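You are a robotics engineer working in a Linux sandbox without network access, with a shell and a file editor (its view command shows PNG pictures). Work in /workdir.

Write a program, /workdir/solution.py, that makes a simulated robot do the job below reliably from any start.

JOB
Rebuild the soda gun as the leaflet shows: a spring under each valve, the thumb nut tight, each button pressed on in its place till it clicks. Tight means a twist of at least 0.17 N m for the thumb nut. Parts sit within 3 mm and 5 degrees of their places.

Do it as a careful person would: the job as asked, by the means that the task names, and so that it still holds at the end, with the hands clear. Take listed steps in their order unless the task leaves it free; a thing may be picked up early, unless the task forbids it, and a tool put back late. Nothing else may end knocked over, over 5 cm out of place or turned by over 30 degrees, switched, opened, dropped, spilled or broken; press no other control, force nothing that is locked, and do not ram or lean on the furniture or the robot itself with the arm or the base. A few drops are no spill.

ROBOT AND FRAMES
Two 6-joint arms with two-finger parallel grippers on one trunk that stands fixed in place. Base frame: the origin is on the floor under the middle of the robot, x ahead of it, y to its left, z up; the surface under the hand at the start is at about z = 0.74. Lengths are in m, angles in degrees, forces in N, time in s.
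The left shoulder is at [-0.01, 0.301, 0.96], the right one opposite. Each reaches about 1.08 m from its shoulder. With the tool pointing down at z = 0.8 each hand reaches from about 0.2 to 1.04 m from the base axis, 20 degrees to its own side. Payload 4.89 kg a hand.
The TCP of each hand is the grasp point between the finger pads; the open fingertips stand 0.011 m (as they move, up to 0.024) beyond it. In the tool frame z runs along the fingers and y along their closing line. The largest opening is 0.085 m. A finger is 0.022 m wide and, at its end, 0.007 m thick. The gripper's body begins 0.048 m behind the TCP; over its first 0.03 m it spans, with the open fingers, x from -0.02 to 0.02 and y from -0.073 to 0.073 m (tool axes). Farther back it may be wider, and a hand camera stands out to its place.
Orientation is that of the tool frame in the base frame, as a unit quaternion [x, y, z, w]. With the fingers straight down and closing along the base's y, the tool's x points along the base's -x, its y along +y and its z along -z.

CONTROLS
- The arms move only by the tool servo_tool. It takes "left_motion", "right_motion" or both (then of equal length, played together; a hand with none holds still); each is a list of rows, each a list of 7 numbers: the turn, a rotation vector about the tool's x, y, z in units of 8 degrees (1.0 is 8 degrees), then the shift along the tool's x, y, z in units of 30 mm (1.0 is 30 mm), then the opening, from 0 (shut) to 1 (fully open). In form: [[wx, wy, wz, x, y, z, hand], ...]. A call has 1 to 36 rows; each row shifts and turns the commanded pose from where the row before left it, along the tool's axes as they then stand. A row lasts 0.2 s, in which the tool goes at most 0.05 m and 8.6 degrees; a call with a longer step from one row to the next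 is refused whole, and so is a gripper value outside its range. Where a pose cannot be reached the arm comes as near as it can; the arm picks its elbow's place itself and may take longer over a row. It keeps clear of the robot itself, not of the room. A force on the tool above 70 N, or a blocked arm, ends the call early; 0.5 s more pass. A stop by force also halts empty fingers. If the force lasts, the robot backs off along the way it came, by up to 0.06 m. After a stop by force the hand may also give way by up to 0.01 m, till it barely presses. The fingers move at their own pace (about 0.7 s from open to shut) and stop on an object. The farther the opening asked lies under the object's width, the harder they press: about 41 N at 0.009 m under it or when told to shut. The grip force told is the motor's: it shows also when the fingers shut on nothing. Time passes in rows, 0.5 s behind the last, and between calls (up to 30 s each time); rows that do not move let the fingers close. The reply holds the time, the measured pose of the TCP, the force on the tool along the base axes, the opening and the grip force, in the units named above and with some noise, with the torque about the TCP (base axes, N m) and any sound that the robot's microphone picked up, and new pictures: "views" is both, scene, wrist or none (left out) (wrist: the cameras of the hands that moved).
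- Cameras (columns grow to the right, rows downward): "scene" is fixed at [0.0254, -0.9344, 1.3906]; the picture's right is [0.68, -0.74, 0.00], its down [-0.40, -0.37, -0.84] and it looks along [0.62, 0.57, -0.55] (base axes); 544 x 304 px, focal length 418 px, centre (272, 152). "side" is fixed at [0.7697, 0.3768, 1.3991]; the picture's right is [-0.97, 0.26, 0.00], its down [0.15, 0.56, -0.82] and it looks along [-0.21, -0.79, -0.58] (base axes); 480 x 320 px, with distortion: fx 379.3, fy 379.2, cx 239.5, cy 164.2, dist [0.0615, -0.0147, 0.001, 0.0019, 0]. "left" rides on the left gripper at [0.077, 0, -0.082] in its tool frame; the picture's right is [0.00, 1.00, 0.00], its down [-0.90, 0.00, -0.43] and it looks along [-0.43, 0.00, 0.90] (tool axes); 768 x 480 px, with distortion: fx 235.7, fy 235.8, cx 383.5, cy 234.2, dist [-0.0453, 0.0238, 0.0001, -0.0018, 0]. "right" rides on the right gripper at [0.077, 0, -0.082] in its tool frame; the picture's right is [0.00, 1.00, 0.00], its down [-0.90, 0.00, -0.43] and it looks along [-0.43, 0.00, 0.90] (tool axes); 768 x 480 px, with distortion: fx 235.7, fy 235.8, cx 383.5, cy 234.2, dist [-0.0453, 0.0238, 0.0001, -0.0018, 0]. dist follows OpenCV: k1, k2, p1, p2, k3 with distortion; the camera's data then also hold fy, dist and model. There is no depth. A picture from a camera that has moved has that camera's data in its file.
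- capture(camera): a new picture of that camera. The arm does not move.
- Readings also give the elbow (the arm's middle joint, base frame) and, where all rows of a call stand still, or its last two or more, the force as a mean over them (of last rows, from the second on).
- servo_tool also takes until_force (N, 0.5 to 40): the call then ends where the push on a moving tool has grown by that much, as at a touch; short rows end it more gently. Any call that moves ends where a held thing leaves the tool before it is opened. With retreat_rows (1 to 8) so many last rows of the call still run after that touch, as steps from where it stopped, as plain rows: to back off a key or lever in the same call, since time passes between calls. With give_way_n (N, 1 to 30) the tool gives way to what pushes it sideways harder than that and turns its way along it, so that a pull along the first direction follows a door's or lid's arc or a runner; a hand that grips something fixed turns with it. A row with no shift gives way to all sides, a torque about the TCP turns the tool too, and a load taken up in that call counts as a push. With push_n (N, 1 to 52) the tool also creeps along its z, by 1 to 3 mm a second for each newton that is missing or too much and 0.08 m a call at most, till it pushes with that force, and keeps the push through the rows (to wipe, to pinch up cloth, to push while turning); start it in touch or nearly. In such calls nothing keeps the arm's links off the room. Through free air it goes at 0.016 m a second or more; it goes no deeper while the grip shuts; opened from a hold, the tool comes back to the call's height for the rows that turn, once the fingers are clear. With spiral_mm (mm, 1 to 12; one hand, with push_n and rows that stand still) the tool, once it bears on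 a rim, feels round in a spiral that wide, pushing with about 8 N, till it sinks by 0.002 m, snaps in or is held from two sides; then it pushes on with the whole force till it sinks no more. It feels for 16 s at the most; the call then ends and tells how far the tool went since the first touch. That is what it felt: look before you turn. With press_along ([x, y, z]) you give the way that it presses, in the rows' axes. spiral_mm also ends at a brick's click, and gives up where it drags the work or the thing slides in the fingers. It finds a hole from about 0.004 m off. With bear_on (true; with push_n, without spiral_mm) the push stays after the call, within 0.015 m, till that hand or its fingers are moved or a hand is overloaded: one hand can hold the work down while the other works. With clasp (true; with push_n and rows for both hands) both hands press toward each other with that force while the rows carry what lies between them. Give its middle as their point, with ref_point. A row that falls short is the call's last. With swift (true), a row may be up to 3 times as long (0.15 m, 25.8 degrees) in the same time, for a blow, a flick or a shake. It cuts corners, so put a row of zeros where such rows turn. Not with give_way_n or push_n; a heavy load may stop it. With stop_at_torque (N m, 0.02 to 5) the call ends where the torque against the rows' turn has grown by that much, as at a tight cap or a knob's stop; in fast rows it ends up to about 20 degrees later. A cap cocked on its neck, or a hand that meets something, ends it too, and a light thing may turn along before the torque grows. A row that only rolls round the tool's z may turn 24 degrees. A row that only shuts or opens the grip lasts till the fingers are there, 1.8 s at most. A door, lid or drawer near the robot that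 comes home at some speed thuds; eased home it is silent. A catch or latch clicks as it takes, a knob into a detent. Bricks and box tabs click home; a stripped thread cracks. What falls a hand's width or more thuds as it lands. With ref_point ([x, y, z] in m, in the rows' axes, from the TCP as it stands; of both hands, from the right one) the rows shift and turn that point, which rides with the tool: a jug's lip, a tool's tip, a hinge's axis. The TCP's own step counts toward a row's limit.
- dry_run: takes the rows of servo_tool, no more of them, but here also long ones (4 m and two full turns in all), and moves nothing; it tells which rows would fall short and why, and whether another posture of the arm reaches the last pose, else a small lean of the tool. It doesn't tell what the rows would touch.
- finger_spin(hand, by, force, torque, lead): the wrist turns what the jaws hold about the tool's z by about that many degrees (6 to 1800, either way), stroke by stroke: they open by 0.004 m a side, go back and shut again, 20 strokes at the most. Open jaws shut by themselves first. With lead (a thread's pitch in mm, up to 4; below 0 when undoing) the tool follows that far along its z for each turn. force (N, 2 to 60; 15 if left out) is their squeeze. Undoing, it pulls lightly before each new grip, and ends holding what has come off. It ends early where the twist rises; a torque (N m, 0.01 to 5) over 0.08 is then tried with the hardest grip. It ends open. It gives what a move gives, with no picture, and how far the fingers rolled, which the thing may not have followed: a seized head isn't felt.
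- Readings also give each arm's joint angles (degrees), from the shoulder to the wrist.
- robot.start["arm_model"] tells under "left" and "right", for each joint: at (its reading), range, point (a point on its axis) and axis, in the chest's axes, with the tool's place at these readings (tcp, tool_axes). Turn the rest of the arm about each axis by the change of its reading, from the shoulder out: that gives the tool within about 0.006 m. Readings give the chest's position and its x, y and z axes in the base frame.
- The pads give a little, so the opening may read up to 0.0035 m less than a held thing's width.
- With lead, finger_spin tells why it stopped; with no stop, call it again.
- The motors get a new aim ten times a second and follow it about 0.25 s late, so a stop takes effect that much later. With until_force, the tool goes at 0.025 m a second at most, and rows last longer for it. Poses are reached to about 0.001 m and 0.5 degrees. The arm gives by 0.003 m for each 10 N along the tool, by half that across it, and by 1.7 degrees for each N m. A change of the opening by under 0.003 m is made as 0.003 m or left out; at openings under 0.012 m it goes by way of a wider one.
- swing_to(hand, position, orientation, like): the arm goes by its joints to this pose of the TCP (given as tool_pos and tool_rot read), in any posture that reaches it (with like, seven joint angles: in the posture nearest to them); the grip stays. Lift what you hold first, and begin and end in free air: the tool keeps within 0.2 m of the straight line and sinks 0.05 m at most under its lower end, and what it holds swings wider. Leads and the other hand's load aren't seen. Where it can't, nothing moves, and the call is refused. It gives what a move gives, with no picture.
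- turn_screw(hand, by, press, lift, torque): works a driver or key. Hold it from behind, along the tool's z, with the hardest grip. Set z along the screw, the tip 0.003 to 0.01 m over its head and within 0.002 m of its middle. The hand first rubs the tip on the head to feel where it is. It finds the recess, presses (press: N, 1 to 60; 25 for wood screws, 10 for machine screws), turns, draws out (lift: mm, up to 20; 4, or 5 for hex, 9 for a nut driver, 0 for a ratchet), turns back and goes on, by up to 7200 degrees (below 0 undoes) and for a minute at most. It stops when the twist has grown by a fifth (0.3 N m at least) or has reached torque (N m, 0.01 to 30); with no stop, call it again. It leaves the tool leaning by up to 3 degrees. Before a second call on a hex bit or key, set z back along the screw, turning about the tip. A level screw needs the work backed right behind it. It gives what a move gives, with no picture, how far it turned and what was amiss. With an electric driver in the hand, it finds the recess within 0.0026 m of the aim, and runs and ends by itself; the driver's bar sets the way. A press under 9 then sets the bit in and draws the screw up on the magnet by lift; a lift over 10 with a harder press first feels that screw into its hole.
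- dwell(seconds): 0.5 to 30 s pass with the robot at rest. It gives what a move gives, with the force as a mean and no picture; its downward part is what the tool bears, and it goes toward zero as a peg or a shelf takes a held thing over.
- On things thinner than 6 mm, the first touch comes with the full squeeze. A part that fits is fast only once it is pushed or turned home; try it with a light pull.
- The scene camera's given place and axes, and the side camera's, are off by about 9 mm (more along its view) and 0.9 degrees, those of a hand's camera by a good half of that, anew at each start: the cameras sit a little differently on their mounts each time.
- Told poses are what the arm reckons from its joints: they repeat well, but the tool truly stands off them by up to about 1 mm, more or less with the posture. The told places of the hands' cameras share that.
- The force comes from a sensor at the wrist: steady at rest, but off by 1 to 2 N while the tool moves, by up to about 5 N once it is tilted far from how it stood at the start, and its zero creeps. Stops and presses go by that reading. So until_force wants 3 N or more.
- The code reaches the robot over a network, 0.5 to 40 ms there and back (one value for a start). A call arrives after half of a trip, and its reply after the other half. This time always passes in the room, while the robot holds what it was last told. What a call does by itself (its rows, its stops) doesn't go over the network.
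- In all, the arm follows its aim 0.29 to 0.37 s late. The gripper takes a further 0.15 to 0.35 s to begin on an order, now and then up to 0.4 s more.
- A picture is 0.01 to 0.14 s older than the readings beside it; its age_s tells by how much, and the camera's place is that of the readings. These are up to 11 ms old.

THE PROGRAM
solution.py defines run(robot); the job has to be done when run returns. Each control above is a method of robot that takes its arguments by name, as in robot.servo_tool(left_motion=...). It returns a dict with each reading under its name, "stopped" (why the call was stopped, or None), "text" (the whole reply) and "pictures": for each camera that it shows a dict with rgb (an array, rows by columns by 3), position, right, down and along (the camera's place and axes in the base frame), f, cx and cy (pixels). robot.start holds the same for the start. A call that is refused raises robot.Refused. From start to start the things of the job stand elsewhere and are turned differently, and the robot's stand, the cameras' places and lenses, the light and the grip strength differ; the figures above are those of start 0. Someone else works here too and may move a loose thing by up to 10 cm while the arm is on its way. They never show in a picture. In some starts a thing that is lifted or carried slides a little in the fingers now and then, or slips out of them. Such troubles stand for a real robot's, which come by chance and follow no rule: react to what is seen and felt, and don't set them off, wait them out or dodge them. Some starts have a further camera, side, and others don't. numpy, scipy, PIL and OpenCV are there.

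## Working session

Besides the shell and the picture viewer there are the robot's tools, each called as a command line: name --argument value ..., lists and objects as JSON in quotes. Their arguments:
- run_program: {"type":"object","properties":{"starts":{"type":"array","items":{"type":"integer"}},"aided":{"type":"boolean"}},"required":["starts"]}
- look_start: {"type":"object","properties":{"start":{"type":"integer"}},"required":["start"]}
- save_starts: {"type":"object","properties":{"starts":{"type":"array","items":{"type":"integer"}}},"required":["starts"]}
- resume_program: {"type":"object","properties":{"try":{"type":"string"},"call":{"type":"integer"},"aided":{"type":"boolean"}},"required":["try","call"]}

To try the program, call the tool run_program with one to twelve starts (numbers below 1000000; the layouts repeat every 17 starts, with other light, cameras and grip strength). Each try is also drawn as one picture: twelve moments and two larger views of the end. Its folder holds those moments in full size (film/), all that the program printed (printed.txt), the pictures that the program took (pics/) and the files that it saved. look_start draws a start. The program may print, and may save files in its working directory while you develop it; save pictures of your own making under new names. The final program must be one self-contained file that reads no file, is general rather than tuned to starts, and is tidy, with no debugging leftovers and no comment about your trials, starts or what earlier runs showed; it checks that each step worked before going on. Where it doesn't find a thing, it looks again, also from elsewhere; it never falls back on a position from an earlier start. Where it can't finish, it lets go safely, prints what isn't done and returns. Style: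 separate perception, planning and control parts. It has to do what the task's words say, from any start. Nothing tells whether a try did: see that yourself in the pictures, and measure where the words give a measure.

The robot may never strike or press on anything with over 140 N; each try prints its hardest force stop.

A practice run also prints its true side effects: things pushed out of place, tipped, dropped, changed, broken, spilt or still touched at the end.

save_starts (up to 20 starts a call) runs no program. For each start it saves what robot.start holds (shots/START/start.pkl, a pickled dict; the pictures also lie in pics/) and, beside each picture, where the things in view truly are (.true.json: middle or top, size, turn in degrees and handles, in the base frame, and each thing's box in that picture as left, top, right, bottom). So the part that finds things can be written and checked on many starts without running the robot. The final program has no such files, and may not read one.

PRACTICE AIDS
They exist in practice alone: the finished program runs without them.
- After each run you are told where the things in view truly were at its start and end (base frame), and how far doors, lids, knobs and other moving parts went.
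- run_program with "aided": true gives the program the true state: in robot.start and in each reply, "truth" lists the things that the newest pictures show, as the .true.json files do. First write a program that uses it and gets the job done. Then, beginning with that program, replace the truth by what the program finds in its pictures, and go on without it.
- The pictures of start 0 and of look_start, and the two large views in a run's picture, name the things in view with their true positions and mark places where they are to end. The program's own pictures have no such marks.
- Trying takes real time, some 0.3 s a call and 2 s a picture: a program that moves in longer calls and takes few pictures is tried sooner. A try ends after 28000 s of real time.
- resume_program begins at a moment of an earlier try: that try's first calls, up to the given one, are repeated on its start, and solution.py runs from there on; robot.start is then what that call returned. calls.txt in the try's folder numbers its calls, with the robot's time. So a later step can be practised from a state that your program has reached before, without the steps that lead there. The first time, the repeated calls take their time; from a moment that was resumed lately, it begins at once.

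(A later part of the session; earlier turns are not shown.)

View /tmp/a.png

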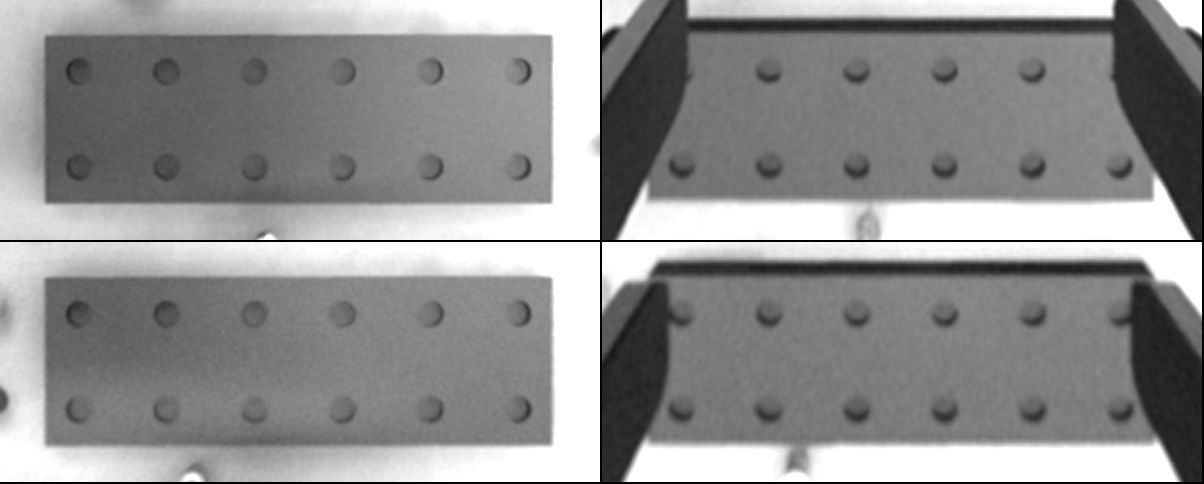

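```bash
cd /workdir && ls -la . src dev && cat src/00_head.py src/10_view.py
```

```text
.:
total 56
drwxr-xr-x  9 agent agent  4096 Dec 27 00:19 .
drwxr-xr-x 22 root  root   4096 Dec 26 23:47 ..
drwxr-xr-x  2 agent agent  4096 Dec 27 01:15 __pycache__
drwxr-xr-x  2 agent agent  4096 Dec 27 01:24 dev
drwxr-xr-x  2 agent agent  4096 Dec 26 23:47 pics
drwxr-xr-x 30 agent agent  4096 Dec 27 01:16 runs
drwxr-xr-x 25 agent agent  4096 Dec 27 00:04 shots
-rw-r--r--  1 agent agent 20177 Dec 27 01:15 solution.py
drwxr-xr-x  2 agent agent  4096 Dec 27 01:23 src
drwxr-xr-x  3 agent agent  4096 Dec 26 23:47 start0

dev:
total 108
drwxr-xr-x 2 agent agent 4096 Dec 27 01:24 .
drwxr-xr-x 9 agent agent 4096 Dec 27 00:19 ..
-rw-r--r-- 1 agent agent 1886 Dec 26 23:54 base.py
-rw-r--r-- 1 agent agent 2238 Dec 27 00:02 cam0.py
-rw-r--r-- 1 agent agent 1118 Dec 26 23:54 e1.py
-rw-r--r-- 1 agent agent 1828 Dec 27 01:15 e10.py
-rw-r--r-- 1 agent agent 1892 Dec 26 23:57 e2.py
-rw-r--r-- 1 agent agent 2163 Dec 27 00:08 e3.py
-rw-r--r-- 1 agent agent  879 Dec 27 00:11 e4.py
-rw-r--r-- 1 agent agent 3088 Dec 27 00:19 e5.py
-rw-r--r-- 1 agent agent 2323 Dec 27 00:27 e6.py
-rw-r--r-- 1 agent agent  449 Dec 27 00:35 e7.py
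-rw-r--r-- 1 agent agent  915 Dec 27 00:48 e8.py
-rw-r--r-- 1 agent agent 2254 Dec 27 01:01 e9.py
-rw-r--r-- 1 agent agent 2428 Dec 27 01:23 lib.py
-rw-r--r-- 1 agent agent 1854 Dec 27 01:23 log.py
-rwxr-xr-x 1 agent agent  108 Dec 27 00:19 mk.sh
-rw-r--r-- 1 agent agent 1019 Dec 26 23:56 mont.py
-rw-r--r-- 1 agent agent  601 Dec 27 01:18 recal.py
-rw-r--r-- 1 agent agent  745 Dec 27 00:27 t1.py
-rw-r--r-- 1 agent agent  283 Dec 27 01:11 t2.py
-rw-r--r-- 1 agent agent  545 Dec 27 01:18 t3.py
-rw-r--r-- 1 agent agent  624 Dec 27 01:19 t4.py
-rw-r--r-- 1 agent agent  874 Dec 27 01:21 t5.py
-rw-r--r-- 1 agent agent  831 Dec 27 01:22 t6.py
-rw-r--r-- 1 agent agent  971 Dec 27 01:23 t7.py
-rw-r--r-- 1 agent agent  821 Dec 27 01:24 t8.py

src:
total 36
drwxr-xr-x 2 agent agent  4096 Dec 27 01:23 .
drwxr-xr-x 9 agent agent  4096 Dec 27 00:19 ..
-rw-r--r-- 1 agent agent  3814 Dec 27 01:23 00_head.py
-rw-r--r-- 1 agent agent 11098 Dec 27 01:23 10_view.py
-rw-r--r-- 1 agent agent  4751 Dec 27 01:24 12_scene.py
-rw-r--r-- 1 agent agent  2960 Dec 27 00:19 30_arm.py
"""Rebuild the soda gun with the right arm and its hand camera.

The file has four parts: the dimensions of the things, perception (pictures to
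poses), planning (reach, clearance, routes, grasps) and control (the arm and the
steps of the leaflet).  Lengths are in metres, angles in degrees.
"""
from dataclasses import dataclass, field

import cv2
import numpy as np
from scipy import ndimage as ndi
from scipy.optimize import least_squares
from scipy.spatial.transform import Rotation

# ======================================================================
# Dimensions
# ======================================================================
UP = np.array([0.0, 0.0, 1.0])
TABLE_Z = 0.74

# The gun's frame: origin on its top face amid the bores, x toward the handle, z up.
GUN_HEIGHT = 0.085
BORES = np.array([[x, y, 0.0] for y in (0.014, -0.014) for x in (0.026, 0.0, -0.026)])
BORE_RADIUS = 0.0066
STUD = np.array([0.061, 0.0, 0.0])
STUD_HEIGHT = 0.017
GUN_BOXES = [((-0.045, -0.030, -0.085), (0.078, 0.030, 0.0)),        # head and nozzle
             ((0.078, -0.024, -0.085), (0.212, 0.024, 0.0)),         # handle
             ((0.018, -0.038, -0.085), (0.042, 0.038, -0.008)),      # front fork of the stand
             ((0.150, -0.029, -0.085), (0.178, 0.029, -0.008)),      # rear fork
             ((-0.064, -0.046, -0.085), (0.212, 0.046, -0.080)),     # foot of the stand
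             ((0.057, -0.004, 0.0), (0.065, 0.004, STUD_HEIGHT))]    # stud

# The plate's frame is the gun's once the plate is on; its origin is on its top face.
PLATE_HOLES = np.vstack([BORES, STUD])
PLATE_HOLE_RADIUS = 0.0036
PLATE_ENDS = (-0.044, 0.073)
PLATE_WIDTH = 0.058
PLATE_THICKNESS = 0.005
PLATE_REST = 0.014

LEAFLET_LEAN = 57.0
RACK_SIZE = (0.256, 0.086, 0.008)

# The hand, in the tool's frame.
CAMERA_PLACE = np.array([0.0768, 0.0, -0.0817])
CAMERA_AXES = np.array([[0.0, -0.9029, -0.4298], [1.0, 0.0, 0.0], [0.0, -0.4298, 0.9029]])
MAX_OPENING = 0.085
PAD_HALF_WIDTH = 0.011


def fingertip(opening):
    """How far the fingertips stand beyond the TCP: the fingers swing on 57.5 mm links."""
    return np.sqrt(0.0575 ** 2 - (opening / 2 - 0.0055) ** 2) - 0.0334


def unit(vector):
    return vector / np.linalg.norm(vector)


def heading(yaw):
    return np.array([np.cos(np.radians(yaw)), np.sin(np.radians(yaw)), 0.0])


def bearing(vector):
    return float(np.degrees(np.arctan2(vector[1], vector[0])))


def wrap(angle):
    return (angle + 180.0) % 360.0 - 180.0


def turn_about(axis, angle):
    return Rotation.from_rotvec(np.radians(angle) * np.asarray(axis, float)).as_matrix()


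class Frame:
    """A rigid frame: axes in the columns of R, origin at p."""

    def __init__(self, R, p):
        self.R, self.p = np.array(R, float), np.array(p, float)

    @classmethod
    def level(cls, p, yaw):
        return cls(turn_about(UP, yaw), p)

    @property
    def yaw(self):
        return bearing(self.R[:, 0])

    def world(self, points):
        return np.asarray(points, float) @ self.R.T + self.p

    def local(self, points):
        return (np.asarray(points, float) - self.p) @ self.R


class Pose(Frame):
    """A pose of the tool with a level closing line.

    At yaw 0 the camera is on the robot's side of the hand; a positive pitch
    leans the hand so that the camera rises.
    """

    def __init__(self, p, spin=0.0, pitch=0.0):
        self.spin, self.pitch = float(spin), float(pitch)
        super().__init__(turn_about(UP, spin) @ turn_about((0, 1, 0), 180.0 + pitch), p)

    def moved(self, shift):
        return Pose(self.p + shift, self.spin, self.pitch)

    def toward(self, other, share):
        return Pose(self.p + share * (other.p - self.p), self.spin + share * (other.spin - self.spin),
                    self.pitch + share * (other.pitch - self.pitch))


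# ======================================================================
# Perception
# ======================================================================
@dataclass
class Calibration:
    """What has to be learnt about the hand camera at each start."""
    offset: np.ndarray = field(default_factory=lambda: np.zeros(3))    # of its told place from the arm's
    mount: np.ndarray = field(default_factory=lambda: np.zeros(6))     # rotation vector and shift
    white: np.ndarray = field(default_factory=lambda: np.ones(3))      # gains that make the table grey


class View:
    """One picture of the hand camera, with the camera's corrected pose."""

    def __init__(self, picture, opening, calibration):
        self.rgb = (np.asarray(picture["rgb"]) * calibration.white).astype(np.float32)
        self.gray = self.rgb.mean(axis=2)
        self.picture, self.opening = picture, opening
        self.focal = np.array([picture["f"], picture.get("fy", picture["f"])], float)
        self.centre = np.array([picture["cx"], picture["cy"]], float)
        self.dist = np.array(picture.get("dist", np.zeros(5)), float)
        axes = np.array([picture["right"], picture["down"], picture["along"]], float).T
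        self.told = Frame(Rotation.from_matrix(axes).as_matrix(), np.array(picture["position"]) - calibration.offset)
        turn = self.told.R @ Rotation.from_matrix(CAMERA_AXES).as_matrix().T
        self.tool = Frame(turn, self.told.p - turn @ CAMERA_PLACE)
        self.correct(calibration.mount)

    def correct(self, correction):
        """Apply the mount's error: a rotation vector and a shift, in the camera's axes."""
        self.camera = Frame(self.told.R @ Rotation.from_rotvec(correction[:3]).as_matrix(),
                            self.told.world(correction[3:]))
        return self

    def project(self, points):
        q = self.camera.local(points)
        depth = np.maximum(q[..., 2], 1e-3)
        x, y = np.clip(q[..., 0] / depth, -3, 3), np.clip(q[..., 1] / depth, -3, 3)
        k1, k2, p1, p2, k3 = self.dist
        r = x * x + y * y
        gain = 1 + r * (k1 + r * (k2 + r * k3))
        bent = np.stack([x * gain + 2 * p1 * x * y + p2 * (r + 2 * x * x),
                         y * gain + p1 * (r + 2 * y * y) + 2 * p2 * x * y], axis=-1)
        return bent * self.focal + self.centre

    def rays(self, pixels):
        matrix = np.array([[self.focal[0], 0, self.centre[0]], [0, self.focal[1], self.centre[1]], [0, 0, 1]])
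        flat = cv2.undistortPointsIter(np.asarray(pixels, float).reshape(-1, 1, 2), matrix, self.dist,
                                       None, None, (cv2.TERM_CRITERIA_COUNT, 30, 0)).reshape(-1, 2)
        return np.c_[flat, np.ones(len(flat))] @ self.camera.R.T

    def at_height(self, point, z):
        """Where the line of sight through a point meets the level z."""
        ray = np.asarray(point) - self.camera.p
        return self.camera.p + ray * ((z - self.camera.p[2]) / ray[..., 2:])

    def sample(self, points, image=None, interpolation=cv2.INTER_CUBIC):
        """The picture's values at a two-dimensional array of points in space."""
        pixels = self.project(points).astype(np.float32)
        return cv2.remap(self.gray if image is None else image, pixels[..., 0], pixels[..., 1], interpolation)

    def outline(self, corners):
        """The convex hull of some points, as a polygon in the picture."""
        return cv2.convexHull(np.round(self.project(corners)).astype(np.int32))

    def visible(self, grid, solids=()):
        """Which points of a level grid are in the picture and behind neither the hand nor a convex solid."""
        mask = np.ones(self.gray.shape, np.uint8)
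        for points in hand_silhouette(self.opening):
            cv2.fillConvexPoly(mask, self.outline(self.tool.world(points)), 0)
        mask[[0, -1], :] = mask[:, [0, -1]] = 0
        seen = self.sample(grid, cv2.erode(mask, np.ones((7, 7), np.uint8)), cv2.INTER_NEAREST)
        for corners in solids:
            corners = np.minimum(corners, [np.inf, np.inf, self.camera.p[2] - 0.02])
            paint(seen, grid, self.at_height(corners, grid[0, 0, 2]), 0)
        return seen > 0


def box_corners(low, high):
    return np.array([[x, y, z] for x in (low[0], high[0]) for y in (low[1], high[1]) for z in (low[2], high[2])])


def hand_silhouette(opening):
    """Convex pieces of the gripper that the hand camera sees, in the tool's frame."""
    inner, tip = opening / 2, fingertip(opening)
    pieces = [box_corners((-0.02, -0.045, -0.075), (0.022, 0.045, -0.046))]
    for side in (1, -1):
        pad = box_corners((-0.011, inner, tip - 0.040), (0.011, inner + 0.014, tip))
        link = np.vstack([box_corners((-0.015, inner - 0.002, tip - 0.052), (0.015, inner + 0.034, tip - 0.038)),
                          box_corners((-0.019, 0.006, -0.072), (0.020, 0.078, -0.066))])
        pieces += [pad * [1, side, 1], link * [1, side, 1]]
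    return pieces


def level_grid(centre, half, step):
    """A level square grid of points about a centre."""
    ticks = np.arange(-round(half / step), round(half / step) + 1) * step
    return np.stack(np.meshgrid(ticks, ticks, [0.0], indexing="ij"), axis=-1)[:, :, 0] + centre


def paint(image, grid, points, value):
    """Fill the convex hull of some points in an image that is laid out like a level grid."""
    cells = (np.asarray(points)[:, :2] - grid[0, 0, :2]) / (grid[1, 0, 0] - grid[0, 0, 0])
    hull = cv2.convexHull(np.round(16 * cells[:, ::-1].clip(-5000, 5000)).astype(np.int32))
    return cv2.fillConvexPoly(image, hull, value, cv2.LINE_8, 4)


def fit_hole(view, centre, radius, search, normal=UP):
    """Middle and contrast of a dark round hole near `centre`, in the plane through it."""
    across = unit(np.cross(normal, [0.6, 0.8, 0.1]))
    angles = np.linspace(0, 2 * np.pi, 40, endpoint=False)
    spokes = np.outer(np.cos(angles), across) + np.outer(np.sin(angles), np.cross(normal, across))
    centre = np.array(centre, float)
    for reach in (search, 0.001, 0.0008):
        radii = radius + np.arange(-reach, reach, 1e-4)
        profile = view.sample(centre + radii[None, :, None] * spokes[:, None, :])
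        profile = ndi.uniform_filter1d(profile, 3, axis=0, mode="wrap")
        slope = ndi.gaussian_filter1d(profile, 3, axis=1, order=1, mode="nearest")
        edge = radii[slope.argmax(axis=1)]
        design = np.c_[np.cos(angles), np.sin(angles), np.ones(len(angles))]
        fit = least_squares(lambda q: design @ q - edge, [0, 0, radius], loss="soft_l1", f_scale=1e-4)
        centre += fit.x[0] * across + fit.x[1] * np.cross(normal, across)
    return centre, float(np.median(np.abs(fit.fun)))


def fit_level_frame(model, seen):
    """The level frame that best carries model points onto seen ones."""
    a, b = model - model.mean(axis=0), seen - seen.mean(axis=0)
    yaw = np.degrees(np.arctan2(np.sum(a[:, 0] * b[:, 1] - a[:, 1] * b[:, 0]), np.sum(a[:, :2] * b[:, :2])))
    frame = Frame.level(np.zeros(3), yaw)
    return Frame(frame.R, seen.mean(axis=0) - frame.world(model.mean(axis=0)))


def match_holes(view, centre, half, holes, radius, step):
    """Search a level patch for a pattern of dark holes; returns (score, frame)."""
    grid = level_grid(centre, half, step)
    picture = np.log(ndi.gaussian_filter(view.sample(grid), 0.0007 / step).clip(0) + 6)
    span = int(np.ceil((radius + 0.004) / step))
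    x, y = np.mgrid[-span:span + 1, -span:span + 1] * step
    distance = np.hypot(x, y)
    inside = (distance < 0.8 * radius).astype(np.float32)
    ring = (distance > radius + 0.0007) & (distance < radius + 0.0037)
    sectors = [(ring & (x * a > 0) & (y * b > 0)).astype(np.float32) for a in (1, -1) for b in (1, -1)]
    darkness = (np.min([cv2.filter2D(picture, -1, k / k.sum()) for k in sectors], axis=0)
                - cv2.filter2D(picture, -1, inside / inside.sum()))
    darkness *= view.visible(grid)
    darkness = np.sqrt(darkness.clip(0, 1.0)).astype(np.float32)
    best = (0.0, None)
    for yaw in np.arange(0, 360, 3.0):
        shifts = Frame.level(np.zeros(3), yaw).world(holes)[:, :2] / step
        layers = [cv2.warpAffine(darkness, np.float32([[1, 0, -j], [0, 1, -i]]), darkness.shape[::-1])
                  for i, j in shifts]
        score = 0.5 * (np.mean(layers, axis=0) + np.min(layers, axis=0))
        peak = np.unravel_index(score.argmax(), score.shape)
        if score[peak] > best[0]:
            best = (float(score[peak]), Frame.level(grid[peak], yaw))
    return best


def find_gun(view, near, half):
    """The gun's frame from its six empty bores, or None."""
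    score, gun = match_holes(view, [near[0], near[1], TABLE_Z + GUN_HEIGHT], half, BORES, BORE_RADIUS, 0.0015)
    if score < 0.5:
        return None
    lane = np.array([[[x, y, 0.0] for x in np.linspace(0.09, 0.17, 9)] for y in (-0.008, 0.0, 0.008)])
    ahead, behind = (np.median(view.sample(gun.world(lane * [sign, 1, 1]))) for sign in (1, -1))
    if ahead > behind:
        gun = Frame.level(gun.p, gun.yaw + 180)
    return fit_level_frame(BORES, np.array([fit_hole(view, b, BORE_RADIUS, 0.003)[0] for b in gun.world(BORES)]))


def bore_pixels(view, gun, reach):
    """Where the middles of the six bores lie in a picture, or None if they are not all clear."""
    shifts = np.concatenate([level_grid(UP * z, reach, 0.001).reshape(-1, 1, 3)
                             for z in np.linspace(-reach, reach, 7)])
    rim = np.array([heading(angle) for angle in range(0, 360, 30)]) * BORE_RADIUS
    inner, outer = (np.log(view.sample(gun.world((BORES[:, None] + k * rim).reshape(-1, 3) + shifts)).clip(0) + 6)
                    for k in (0.75, 1.25))
    shift = shifts[np.argmax((outer - inner).mean(axis=1)), 0]
    fits = [fit_hole(view, bore, BORE_RADIUS, 0.0016) for bore in gun.world(BORES + shift)]
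    if max(scatter for _, scatter in fits) > 0.0005:
        return None
    return view.project(np.array([centre for centre, _ in fits]))


def calibrate(views, gun):
    """The camera mount's error and the gun's frame from pictures of the bores at several turns.

    The height of the gun's top face is taken as known.  Returns the correction,
    the frame and the residual in pixels.
    """
    def frame(q):
        return Frame.level(gun.p + [q[6], q[7], 0.0], gun.yaw + np.degrees(q[8]))

    def residual(q, seen):
        bores = frame(q).world(BORES)
        misses = [(view.correct(q[:6]).project(bores) - pixels).ravel() for view, pixels in seen]
        return np.concatenate(misses + [5 * q[:3], 10 * q[3:6]])

    guess, error = np.zeros(9), np.inf
    for reach in (0.016, 0.004):
        seen = [(view, bore_pixels(view.correct(guess[:6]), frame(guess), reach)) for view in views]
        seen = [(view, pixels) for view, pixels in seen if pixels is not None]
        if len(seen) < 4:
            return guess[:6], frame(guess), np.inf
        fit = least_squares(residual, guess, args=(seen,), x_scale=1e-3, loss="soft_l1", f_scale=0.3)
        guess, error = fit.x, float(np.sqrt(np.mean(fit.fun ** 2)))
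    return guess[:6], frame(guess), error
```

```bash
cd /workdir && cat src/12_scene.py src/30_arm.py dev/log.py dev/lib.py dev/mk.sh dev/e10.py
```

```text
def white_balance(views, gun):
    """Gains that make the table in front of the gun neutral grey."""
    grid = level_grid(gun.world([0.05, 0.0, -GUN_HEIGHT]), 0.15, 0.003)
    colours = np.vstack([view.sample(grid, view.rgb)[view.visible(grid, gun_solids(gun))] for view in views])
    tint = np.median((colours + 1) / (colours + 1).mean(axis=1, keepdims=True), axis=0)
    return 110.0 / np.median(colours) / tint


def gun_solids(gun, margin=0.003):
    return [gun.world(box_corners(np.array(low) - margin, np.array(high) + margin)) for low, high in GUN_BOXES]


def tones(rgb):
    """Log brightness, warmth (red over blue) and greenness of white-balanced colours."""
    red, green, blue = np.moveaxis(np.log(rgb.clip(0) + 8), -1, 0)
    return np.log(rgb.clip(0).mean(axis=-1) + 8), red - blue, 2 * green - red - blue


def mosaic(views, grid, solids=()):
    """Colours of a level grid, each from the nearest view that sees it, and where any view does."""
    rgb, nearest = np.zeros(grid.shape, np.float32), np.full(grid.shape[:2], np.inf)
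    for view in views:
        distance = np.where(view.visible(grid, solids), np.linalg.norm(grid - view.camera.p, axis=-1), np.inf)
        better = distance < nearest
        rgb[better], nearest[better] = view.sample(grid, view.rgb)[better], distance[better]
    seen = np.isfinite(nearest)
    rgb[~seen] = np.median(rgb[seen]) if seen.any() else 0
    return rgb, seen


def find_leaflets(views, gun):
    """The cream cards that stand on the table: for each a frame amid its lower edge, and its width."""
    grid = level_grid([gun.p[0] + 0.2, gun.p[1] + 0.2, TABLE_Z + 0.003], 0.7, 0.003)
    rgb, seen = mosaic(views, grid, gun_solids(gun))
    light, warmth, _ = tones(cv2.GaussianBlur(rgb, (0, 0), 1))
    card = seen & (warmth > 0.06) & (warmth < 0.3) & (light > np.log(100))
    card = ndi.binary_opening(ndi.binary_closing(card, iterations=1), np.ones((3, 3)))
    labels, count = ndi.label(card)
    leaflets = []
    for label in 1 + np.flatnonzero(np.bincount(labels.ravel())[1:] > 1500):
        points = grid[labels == label]
        fronts = []
        for yaw in np.arange(-40, 40.1, 0.5):
            depth = points @ heading(yaw)
            edges = depth.min() + np.arange(-0.008, 0.06, 0.001)
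            nearer = np.searchsorted(np.sort(depth), edges)
            step = nearer[16:] - 2 * nearer[8:-8] + nearer[:-16]
            fronts.append((step.max(), yaw, edges[8 + step.argmax()]))
        _, yaw, edge = max(fronts)
        along = points[np.abs(points @ heading(yaw) - edge - 0.009) < 0.009] @ heading(yaw + 90)
        low, high = np.percentile(along, [0.5, 99.5])
        middle = heading(yaw) * (edge - 0.002) + heading(yaw + 90) * (low + high) / 2 + UP * TABLE_Z
        if high - low > 0.15 and middle[0] < gun.p[0] + 0.4:
            leaflets.append((Frame.level(middle, yaw), high - low + 0.008))
    return leaflets


def leaflet_solid(frame, width):
    height = width / np.sqrt(2) * np.sin(np.radians(LEAFLET_LEAN))
    depth = height / np.tan(np.radians(LEAFLET_LEAN))
    section = [(-0.003, 0.0), (-0.003, 0.006), (depth - 0.003, height + 0.006), (depth + 0.02, 0.0)]
    return frame.world([[x, side * (width / 2 + 0.003), z] for x, z in section for side in (1, -1)])


def find_rack(views, gun, solids):
    """The frame of the flat black rack, by its outline, or None."""
    grid = level_grid([*gun.world([0.05, -0.12, 0])[:2], TABLE_Z + RACK_SIZE[2]], 0.36, 0.002)
    rgb, seen = mosaic(views, grid, solids)
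    light = cv2.GaussianBlur(tones(rgb)[0], (0, 0), 0.8)
    seen = ndi.binary_erosion(seen, iterations=3)
    slopes = [(np.tanh(np.gradient(light, axis=axis) / 0.05) * seen).astype(np.float32) for axis in (0, 1)]
    half = np.array(RACK_SIZE[:2]) / 2
    sides = [(np.linspace(half * [a, b], half * [c, d], round(half[int(a == c)] / 0.001)), [(a + c) / 2, (b + d) / 2])
             for a, b, c, d in ((1, -1, 1, 1), (-1, -1, -1, 1), (-1, 1, 1, 1), (-1, -1, 1, -1))]
    points = np.vstack([line for line, _ in sides])
    normals = np.vstack([np.tile(normal, (len(line), 1)) for line, normal in sides])
    best = (0.5, None)
    for yaw in np.arange(0, 180, 1.5):
        turn = turn_about(UP, yaw)[:2, :2]
        cells = tuple(np.round(points @ turn.T / 0.002).astype(int).T + 75)
        score = 0
        for axis in (0, 1):
            kernel = np.zeros((151, 151), np.float32)
            np.add.at(kernel, cells, normals @ turn[axis] / len(points))
            score = score + cv2.filter2D(slopes[axis], -1, kernel, borderType=cv2.BORDER_CONSTANT)
        peak = np.unravel_index(score.argmax(), score.shape)
        if score[peak] > best[0]:
            best = (float(score[peak]), Frame.level(grid[peak], yaw))
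    return best
# ======================================================================
# Control
# ======================================================================
class Arm:
    """The working arm: keeps the commanded pose and turns poses into servo rows."""

    def __init__(self, robot):
        self.robot, self.reading = robot, robot.start
        self.pose, self.opening = None, MAX_OPENING
        self.offset, self.correction = np.zeros(3), np.zeros(6)

    position = property(lambda self: np.array(self.reading["right_tool_pos"]))
    width = property(lambda self: self.reading["right_width"])
    force = property(lambda self: np.array(self.reading["right_wrist_force"]))
    stopped = property(lambda self: self.reading["stopped"])

    def swing(self, pose):
        """Go to a pose by the joints; this also ties the commanded pose to it."""
        self.reading = self.robot.swing_to(hand="right", position=pose.p.tolist(),
                                           orientation=Rotation.from_matrix(pose.R).as_quat().tolist(),
                                           like=self.reading["right_joint angles"])
        self.pose = pose

    def row(self, start, end):
        turn = Rotation.from_matrix(start.R.T @ end.R).as_rotvec(degrees=True)
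        return [*(turn / 8).tolist(), *(start.local(end.p) / 0.03).tolist(), self.opening / MAX_OPENING]

    def move(self, *goals, step=0.04, rest=0, **options):
        """Go through the goals in straight lines; False if the move was stopped."""
        path = [self.pose]
        for goal in goals:
            start = path[-1]
            count = max(np.linalg.norm(goal.p - start.p) / step, abs(goal.pitch - start.pitch) / 6,
                        abs(goal.spin - start.spin) / 8, np.hypot(goal.pitch - start.pitch, goal.spin - start.spin) / 8)
            count = int(np.ceil(count - 1e-6))
            path += [start.toward(goal, (k + 1) / count) for k in range(count)]
        path += [path[-1]] * max(rest, 2 - len(path))
        for first in range(0, len(path) - 1, 36):
            piece = path[first:first + 37]
            rows = [self.row(a, b) for a, b in zip(piece, piece[1:])]
            self.reading = self.robot.servo_tool(right_motion=rows, **options)
            self.pose = piece[-1]
            if self.stopped:
                self.pose = self.nearest_on(piece)
                return False
        return True

    def nearest_on(self, path):
        """The pose on a commanded path at which the tool now stands."""
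        poses = [a.toward(b, share) for a, b in zip(path, path[1:]) for share in np.linspace(0, 1, 41)]
        return min(poses, key=lambda pose: np.linalg.norm(pose.p - self.position))

    def grip(self, opening):
        self.opening = opening
        self.move()
        return self.width

    def look(self):
        picture = self.robot.capture(camera="right")["pictures"]["right"]
        return View(picture, self.width, self.offset, self.correction)
# ---- dev logging ----
import pickle as _pk, time as _tm
np.set_printoptions(precision=4,suppress=True,linewidth=220)
_logf=open('log.txt','a'); _print=print
def dlog(*a): _print(*a,file=_logf,flush=True)
def print(*a): dlog(*a); _print(*a)
class _Spy:
    def __init__(s,robot):
        s.r=robot; s.start=robot.start; s.Refused=robot.Refused; s.n=0; s.last=robot.start; s.tag=''
    def __getattr__(s,name):
        f=getattr(s.r,name)
        def call(**kw):
            rep=f(**kw); s.n+=1; s.truth=rep.get('truth')
            if 'right_tool_pos' in rep:
                s.last=rep
                o={k:v for k,v in kw.items() if 'motion' not in k and k not in('like','orientation','hand','position')}
                dlog('  #%d %s %s t%.1f p%s F%s T%s w%.4f f%.0f'%(s.n,name[:5],o or '',rep['clock'],rep['right_tool_pos'],rep['right_wrist_force'],rep['right_torque'],rep['right_width'],rep['right_finger_force']),
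                  {k:v for k,v in rep.items() if v is not None and k not in('text','pictures','clock','truth','chest position','chest axes') and not k.startswith(('left','right','stopped in'))} or '')
                first=rep['text'].split('\n')[0]
                if not first.startswith('clock') and not rep['stopped']: dlog('     TEXT',first[:400])
            return rep
        return call
_look=Arm.look
def _logged(self,*a,**k):
    v=_look(self,*a,**k); r=self.robot
    dlog('  #%d look %s'%(r.n,r.tag))
    pic=dict(v.picture); pic['rgb']=cv2.imencode('.png',np.asarray(pic['rgb'],np.uint8))[1]
    _pk.dump(dict(picture=pic,width=v.opening,cal=(self.calibration.offset,self.calibration.mount,self.calibration.white),tag=r.tag,truth=r.truth,reading={k:x for k,x in r.last.items() if k not in('pictures','text')},pose=(self.pose.p,self.pose.spin,self.pose.pitch)),open('v%04d.pkl'%r.n,'wb'))
    return v
Arm.look=_logged
import glob,os,sys,pickle,json
exec(''.join(open(f).read() for f in sorted(glob.glob('/workdir/src/[0-9]*.py'))))
np.set_printoptions(precision=4,suppress=True,linewidth=200)
def startview(s,side='right'):
    d=pickle.load(open(f'/workdir/shots/{s}/start.pkl','rb'))
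    return View(d['pictures'][side],0.085,Calibration())
def truth(s):
    th={}
    for f in glob.glob(f'/workdir/shots/{s%17}/pics/*.true.json'):
        for t in json.load(open(f))['things']: th[(t['name'],tuple(t['centre']))]=t
    return [th[k] for k in sorted(th)]
def disp(im,g=0.7): return (255*(np.clip(im,0,255)/255.)**g).astype(np.uint8)[...,::-1].copy()
def tile(ims,cols,f):
    h=max(i.shape[0] for i in ims); w=max(i.shape[1] for i in ims)
    ims=[cv2.copyMakeBorder(i if i.ndim==3 else cv2.cvtColor(i,cv2.COLOR_GRAY2BGR),0,h-i.shape[0]+2,0,w-i.shape[1]+2,0) for i in ims]
    while len(ims)%cols: ims.append(ims[0]*0)
    cv2.imwrite(f,np.vstack([np.hstack(ims[i:i+cols]) for i in range(0,len(ims),cols)]))
def load(f,cal=None):
    d=pickle.load(open(f,'rb')); p=dict(d['picture']); p['rgb']=cv2.imdecode(p['rgb'],1)
    v=View(p,d['width'],cal or (Calibration(*d['cal']) if 'cal' in d else Calibration(d['offset'],d['correction']))); v.d=d; v.tag=d['tag']; v.name=f
    return v
def views(run,tag='',**k):
    out=[]
    for f in sorted(glob.glob(f'/workdir/runs/{run}/v[0-9]*.pkl')):
        if pickle.load(open(f,'rb'))['tag'].startswith(tag): out.append(load(f,**k))
    return out
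def crop(v,p,half=50,scale=3,g=0.7):
    u=np.round(v.project(np.array(p,float))).astype(int); im=cv2.copyMakeBorder(disp(v.rgb,g),400,400,400,400,0)
    u=np.clip(u,-300,[1060,780])+400
    return cv2.resize(im[u[1]-half:u[1]+half,u[0]-half:u[0]+half][::-1,::-1],None,fx=scale,fy=scale,interpolation=cv2.INTER_CUBIC)
RUNS=sorted(r for r in os.listdir('/workdir/runs') if r.startswith(('013','014')))
def calviews(run,tag):
    off,c,gp,gy=pickle.load(open(f'/workdir/runs/{run}/cal2.pkl','rb'))
    cal=Calibration(off,c); gun=Frame.level(gp,gy)
    cal.white=white_balance(views(run,'cal',cal=cal)[:1],gun)
    return views(run,tag,cal=cal),gun
def runtruth(run):
    out=[]
    for f in sorted(glob.glob(f'/workdir/runs/{run}/v[0-9]*.pkl')):
        for t in pickle.load(open(f,'rb')).get('truth') or []:
            if not any(o['name']==t['name'] and np.linalg.norm(np.array(o['centre'])-t['centre'])<0.006 for o in out): out.append(t)
    return out
#!/bin/bash
cd /workdir; cat src/[0-9]*.py dev/log.py "$@" > solution.py; python3 -m py_compile solution.py
def run(robot):
    robot=_Spy(robot); arm=Arm(robot)
    robot.swing_to(hand='left',position=[0.40,0.42,1.15],orientation=[0,1,0,0],like=robot.start['left_joint angles'])
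    arm.swing(Pose([0.72,-0.28,1.08],0,-12)); arm.move(rest=2)
    robot.tag='over'; v=arm.look()
    arm.offset=v.tool.p-arm.position; v=View(v.picture,v.opening,arm.offset,arm.correction)
    gun=find_gun(v,(0.75,-0.28),0.25)
    if abs(wrap(gun.yaw+90))>90: print('FLIPPED'); gun=Frame.level(gun.p,gun.yaw+180)
    for p in ([0.80,0.05,1.08],[0.80,-0.55,1.08]):
        arm.move(Pose(p,0,-12),rest=2); robot.tag='wide'; arm.look()
    vs=[];es=[]
    arm.move(Pose([gun.p[0],gun.p[1],1.04],0))
    for spin,ahead,side,h in((0,0.07,0,0.12),(-90,0.0,0,0.09),(-90,0.06,-0.05,0.05),(0,0.0,0.0,0.07),(90,0.06,0.05,0.05),(90,0.0,0,0.09)):
        arm.move(Pose(gun.p+heading(spin)*ahead+heading(spin+90)*side+UP*h,spin),rest=2)
        robot.tag='cal'; v=arm.look(); vs.append(v); es.append(v.tool.p+arm.offset-arm.position)
    arm.offset=np.mean(es,0)
    vs=[View(v.picture,v.opening,arm.offset,arm.correction) for v in vs]
    arm.opening=0; spot=gun.p
    arm.move(Pose(spot+UP*0.06,0),Pose(spot+UP*0.032,0),rest=2)
    arm.move(Pose(spot+UP*0.016,0),step=0.002,until_force=4); arm.move(rest=3)
    top=arm.position[2]-0.0241
    arm.move(Pose(spot+UP*0.09,0)); arm.opening=MAX_OPENING
    gun=Frame.level([*gun.p[:2],top],gun.yaw)
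    arm.correction,gun,res=calibrate(vs,gun)
    _pk.dump((arm.offset,arm.correction,gun.p,gun.yaw),open('cal.pkl','wb'))
    for dx,ys in((0.06,(0.22,0,-0.25)),(-0.12,(-0.25,0,0.22)),(-0.30,(0.22,0,-0.25))):
        for dy in ys:
            arm.move(Pose([gun.p[0]+dx,gun.p[1]+dy,0.915],0),rest=2); robot.tag='survey'; arm.look()
    print('cal',np.degrees(arm.correction[:3]),arm.correction[3:]*1000,gun.p,gun.yaw,res)
```

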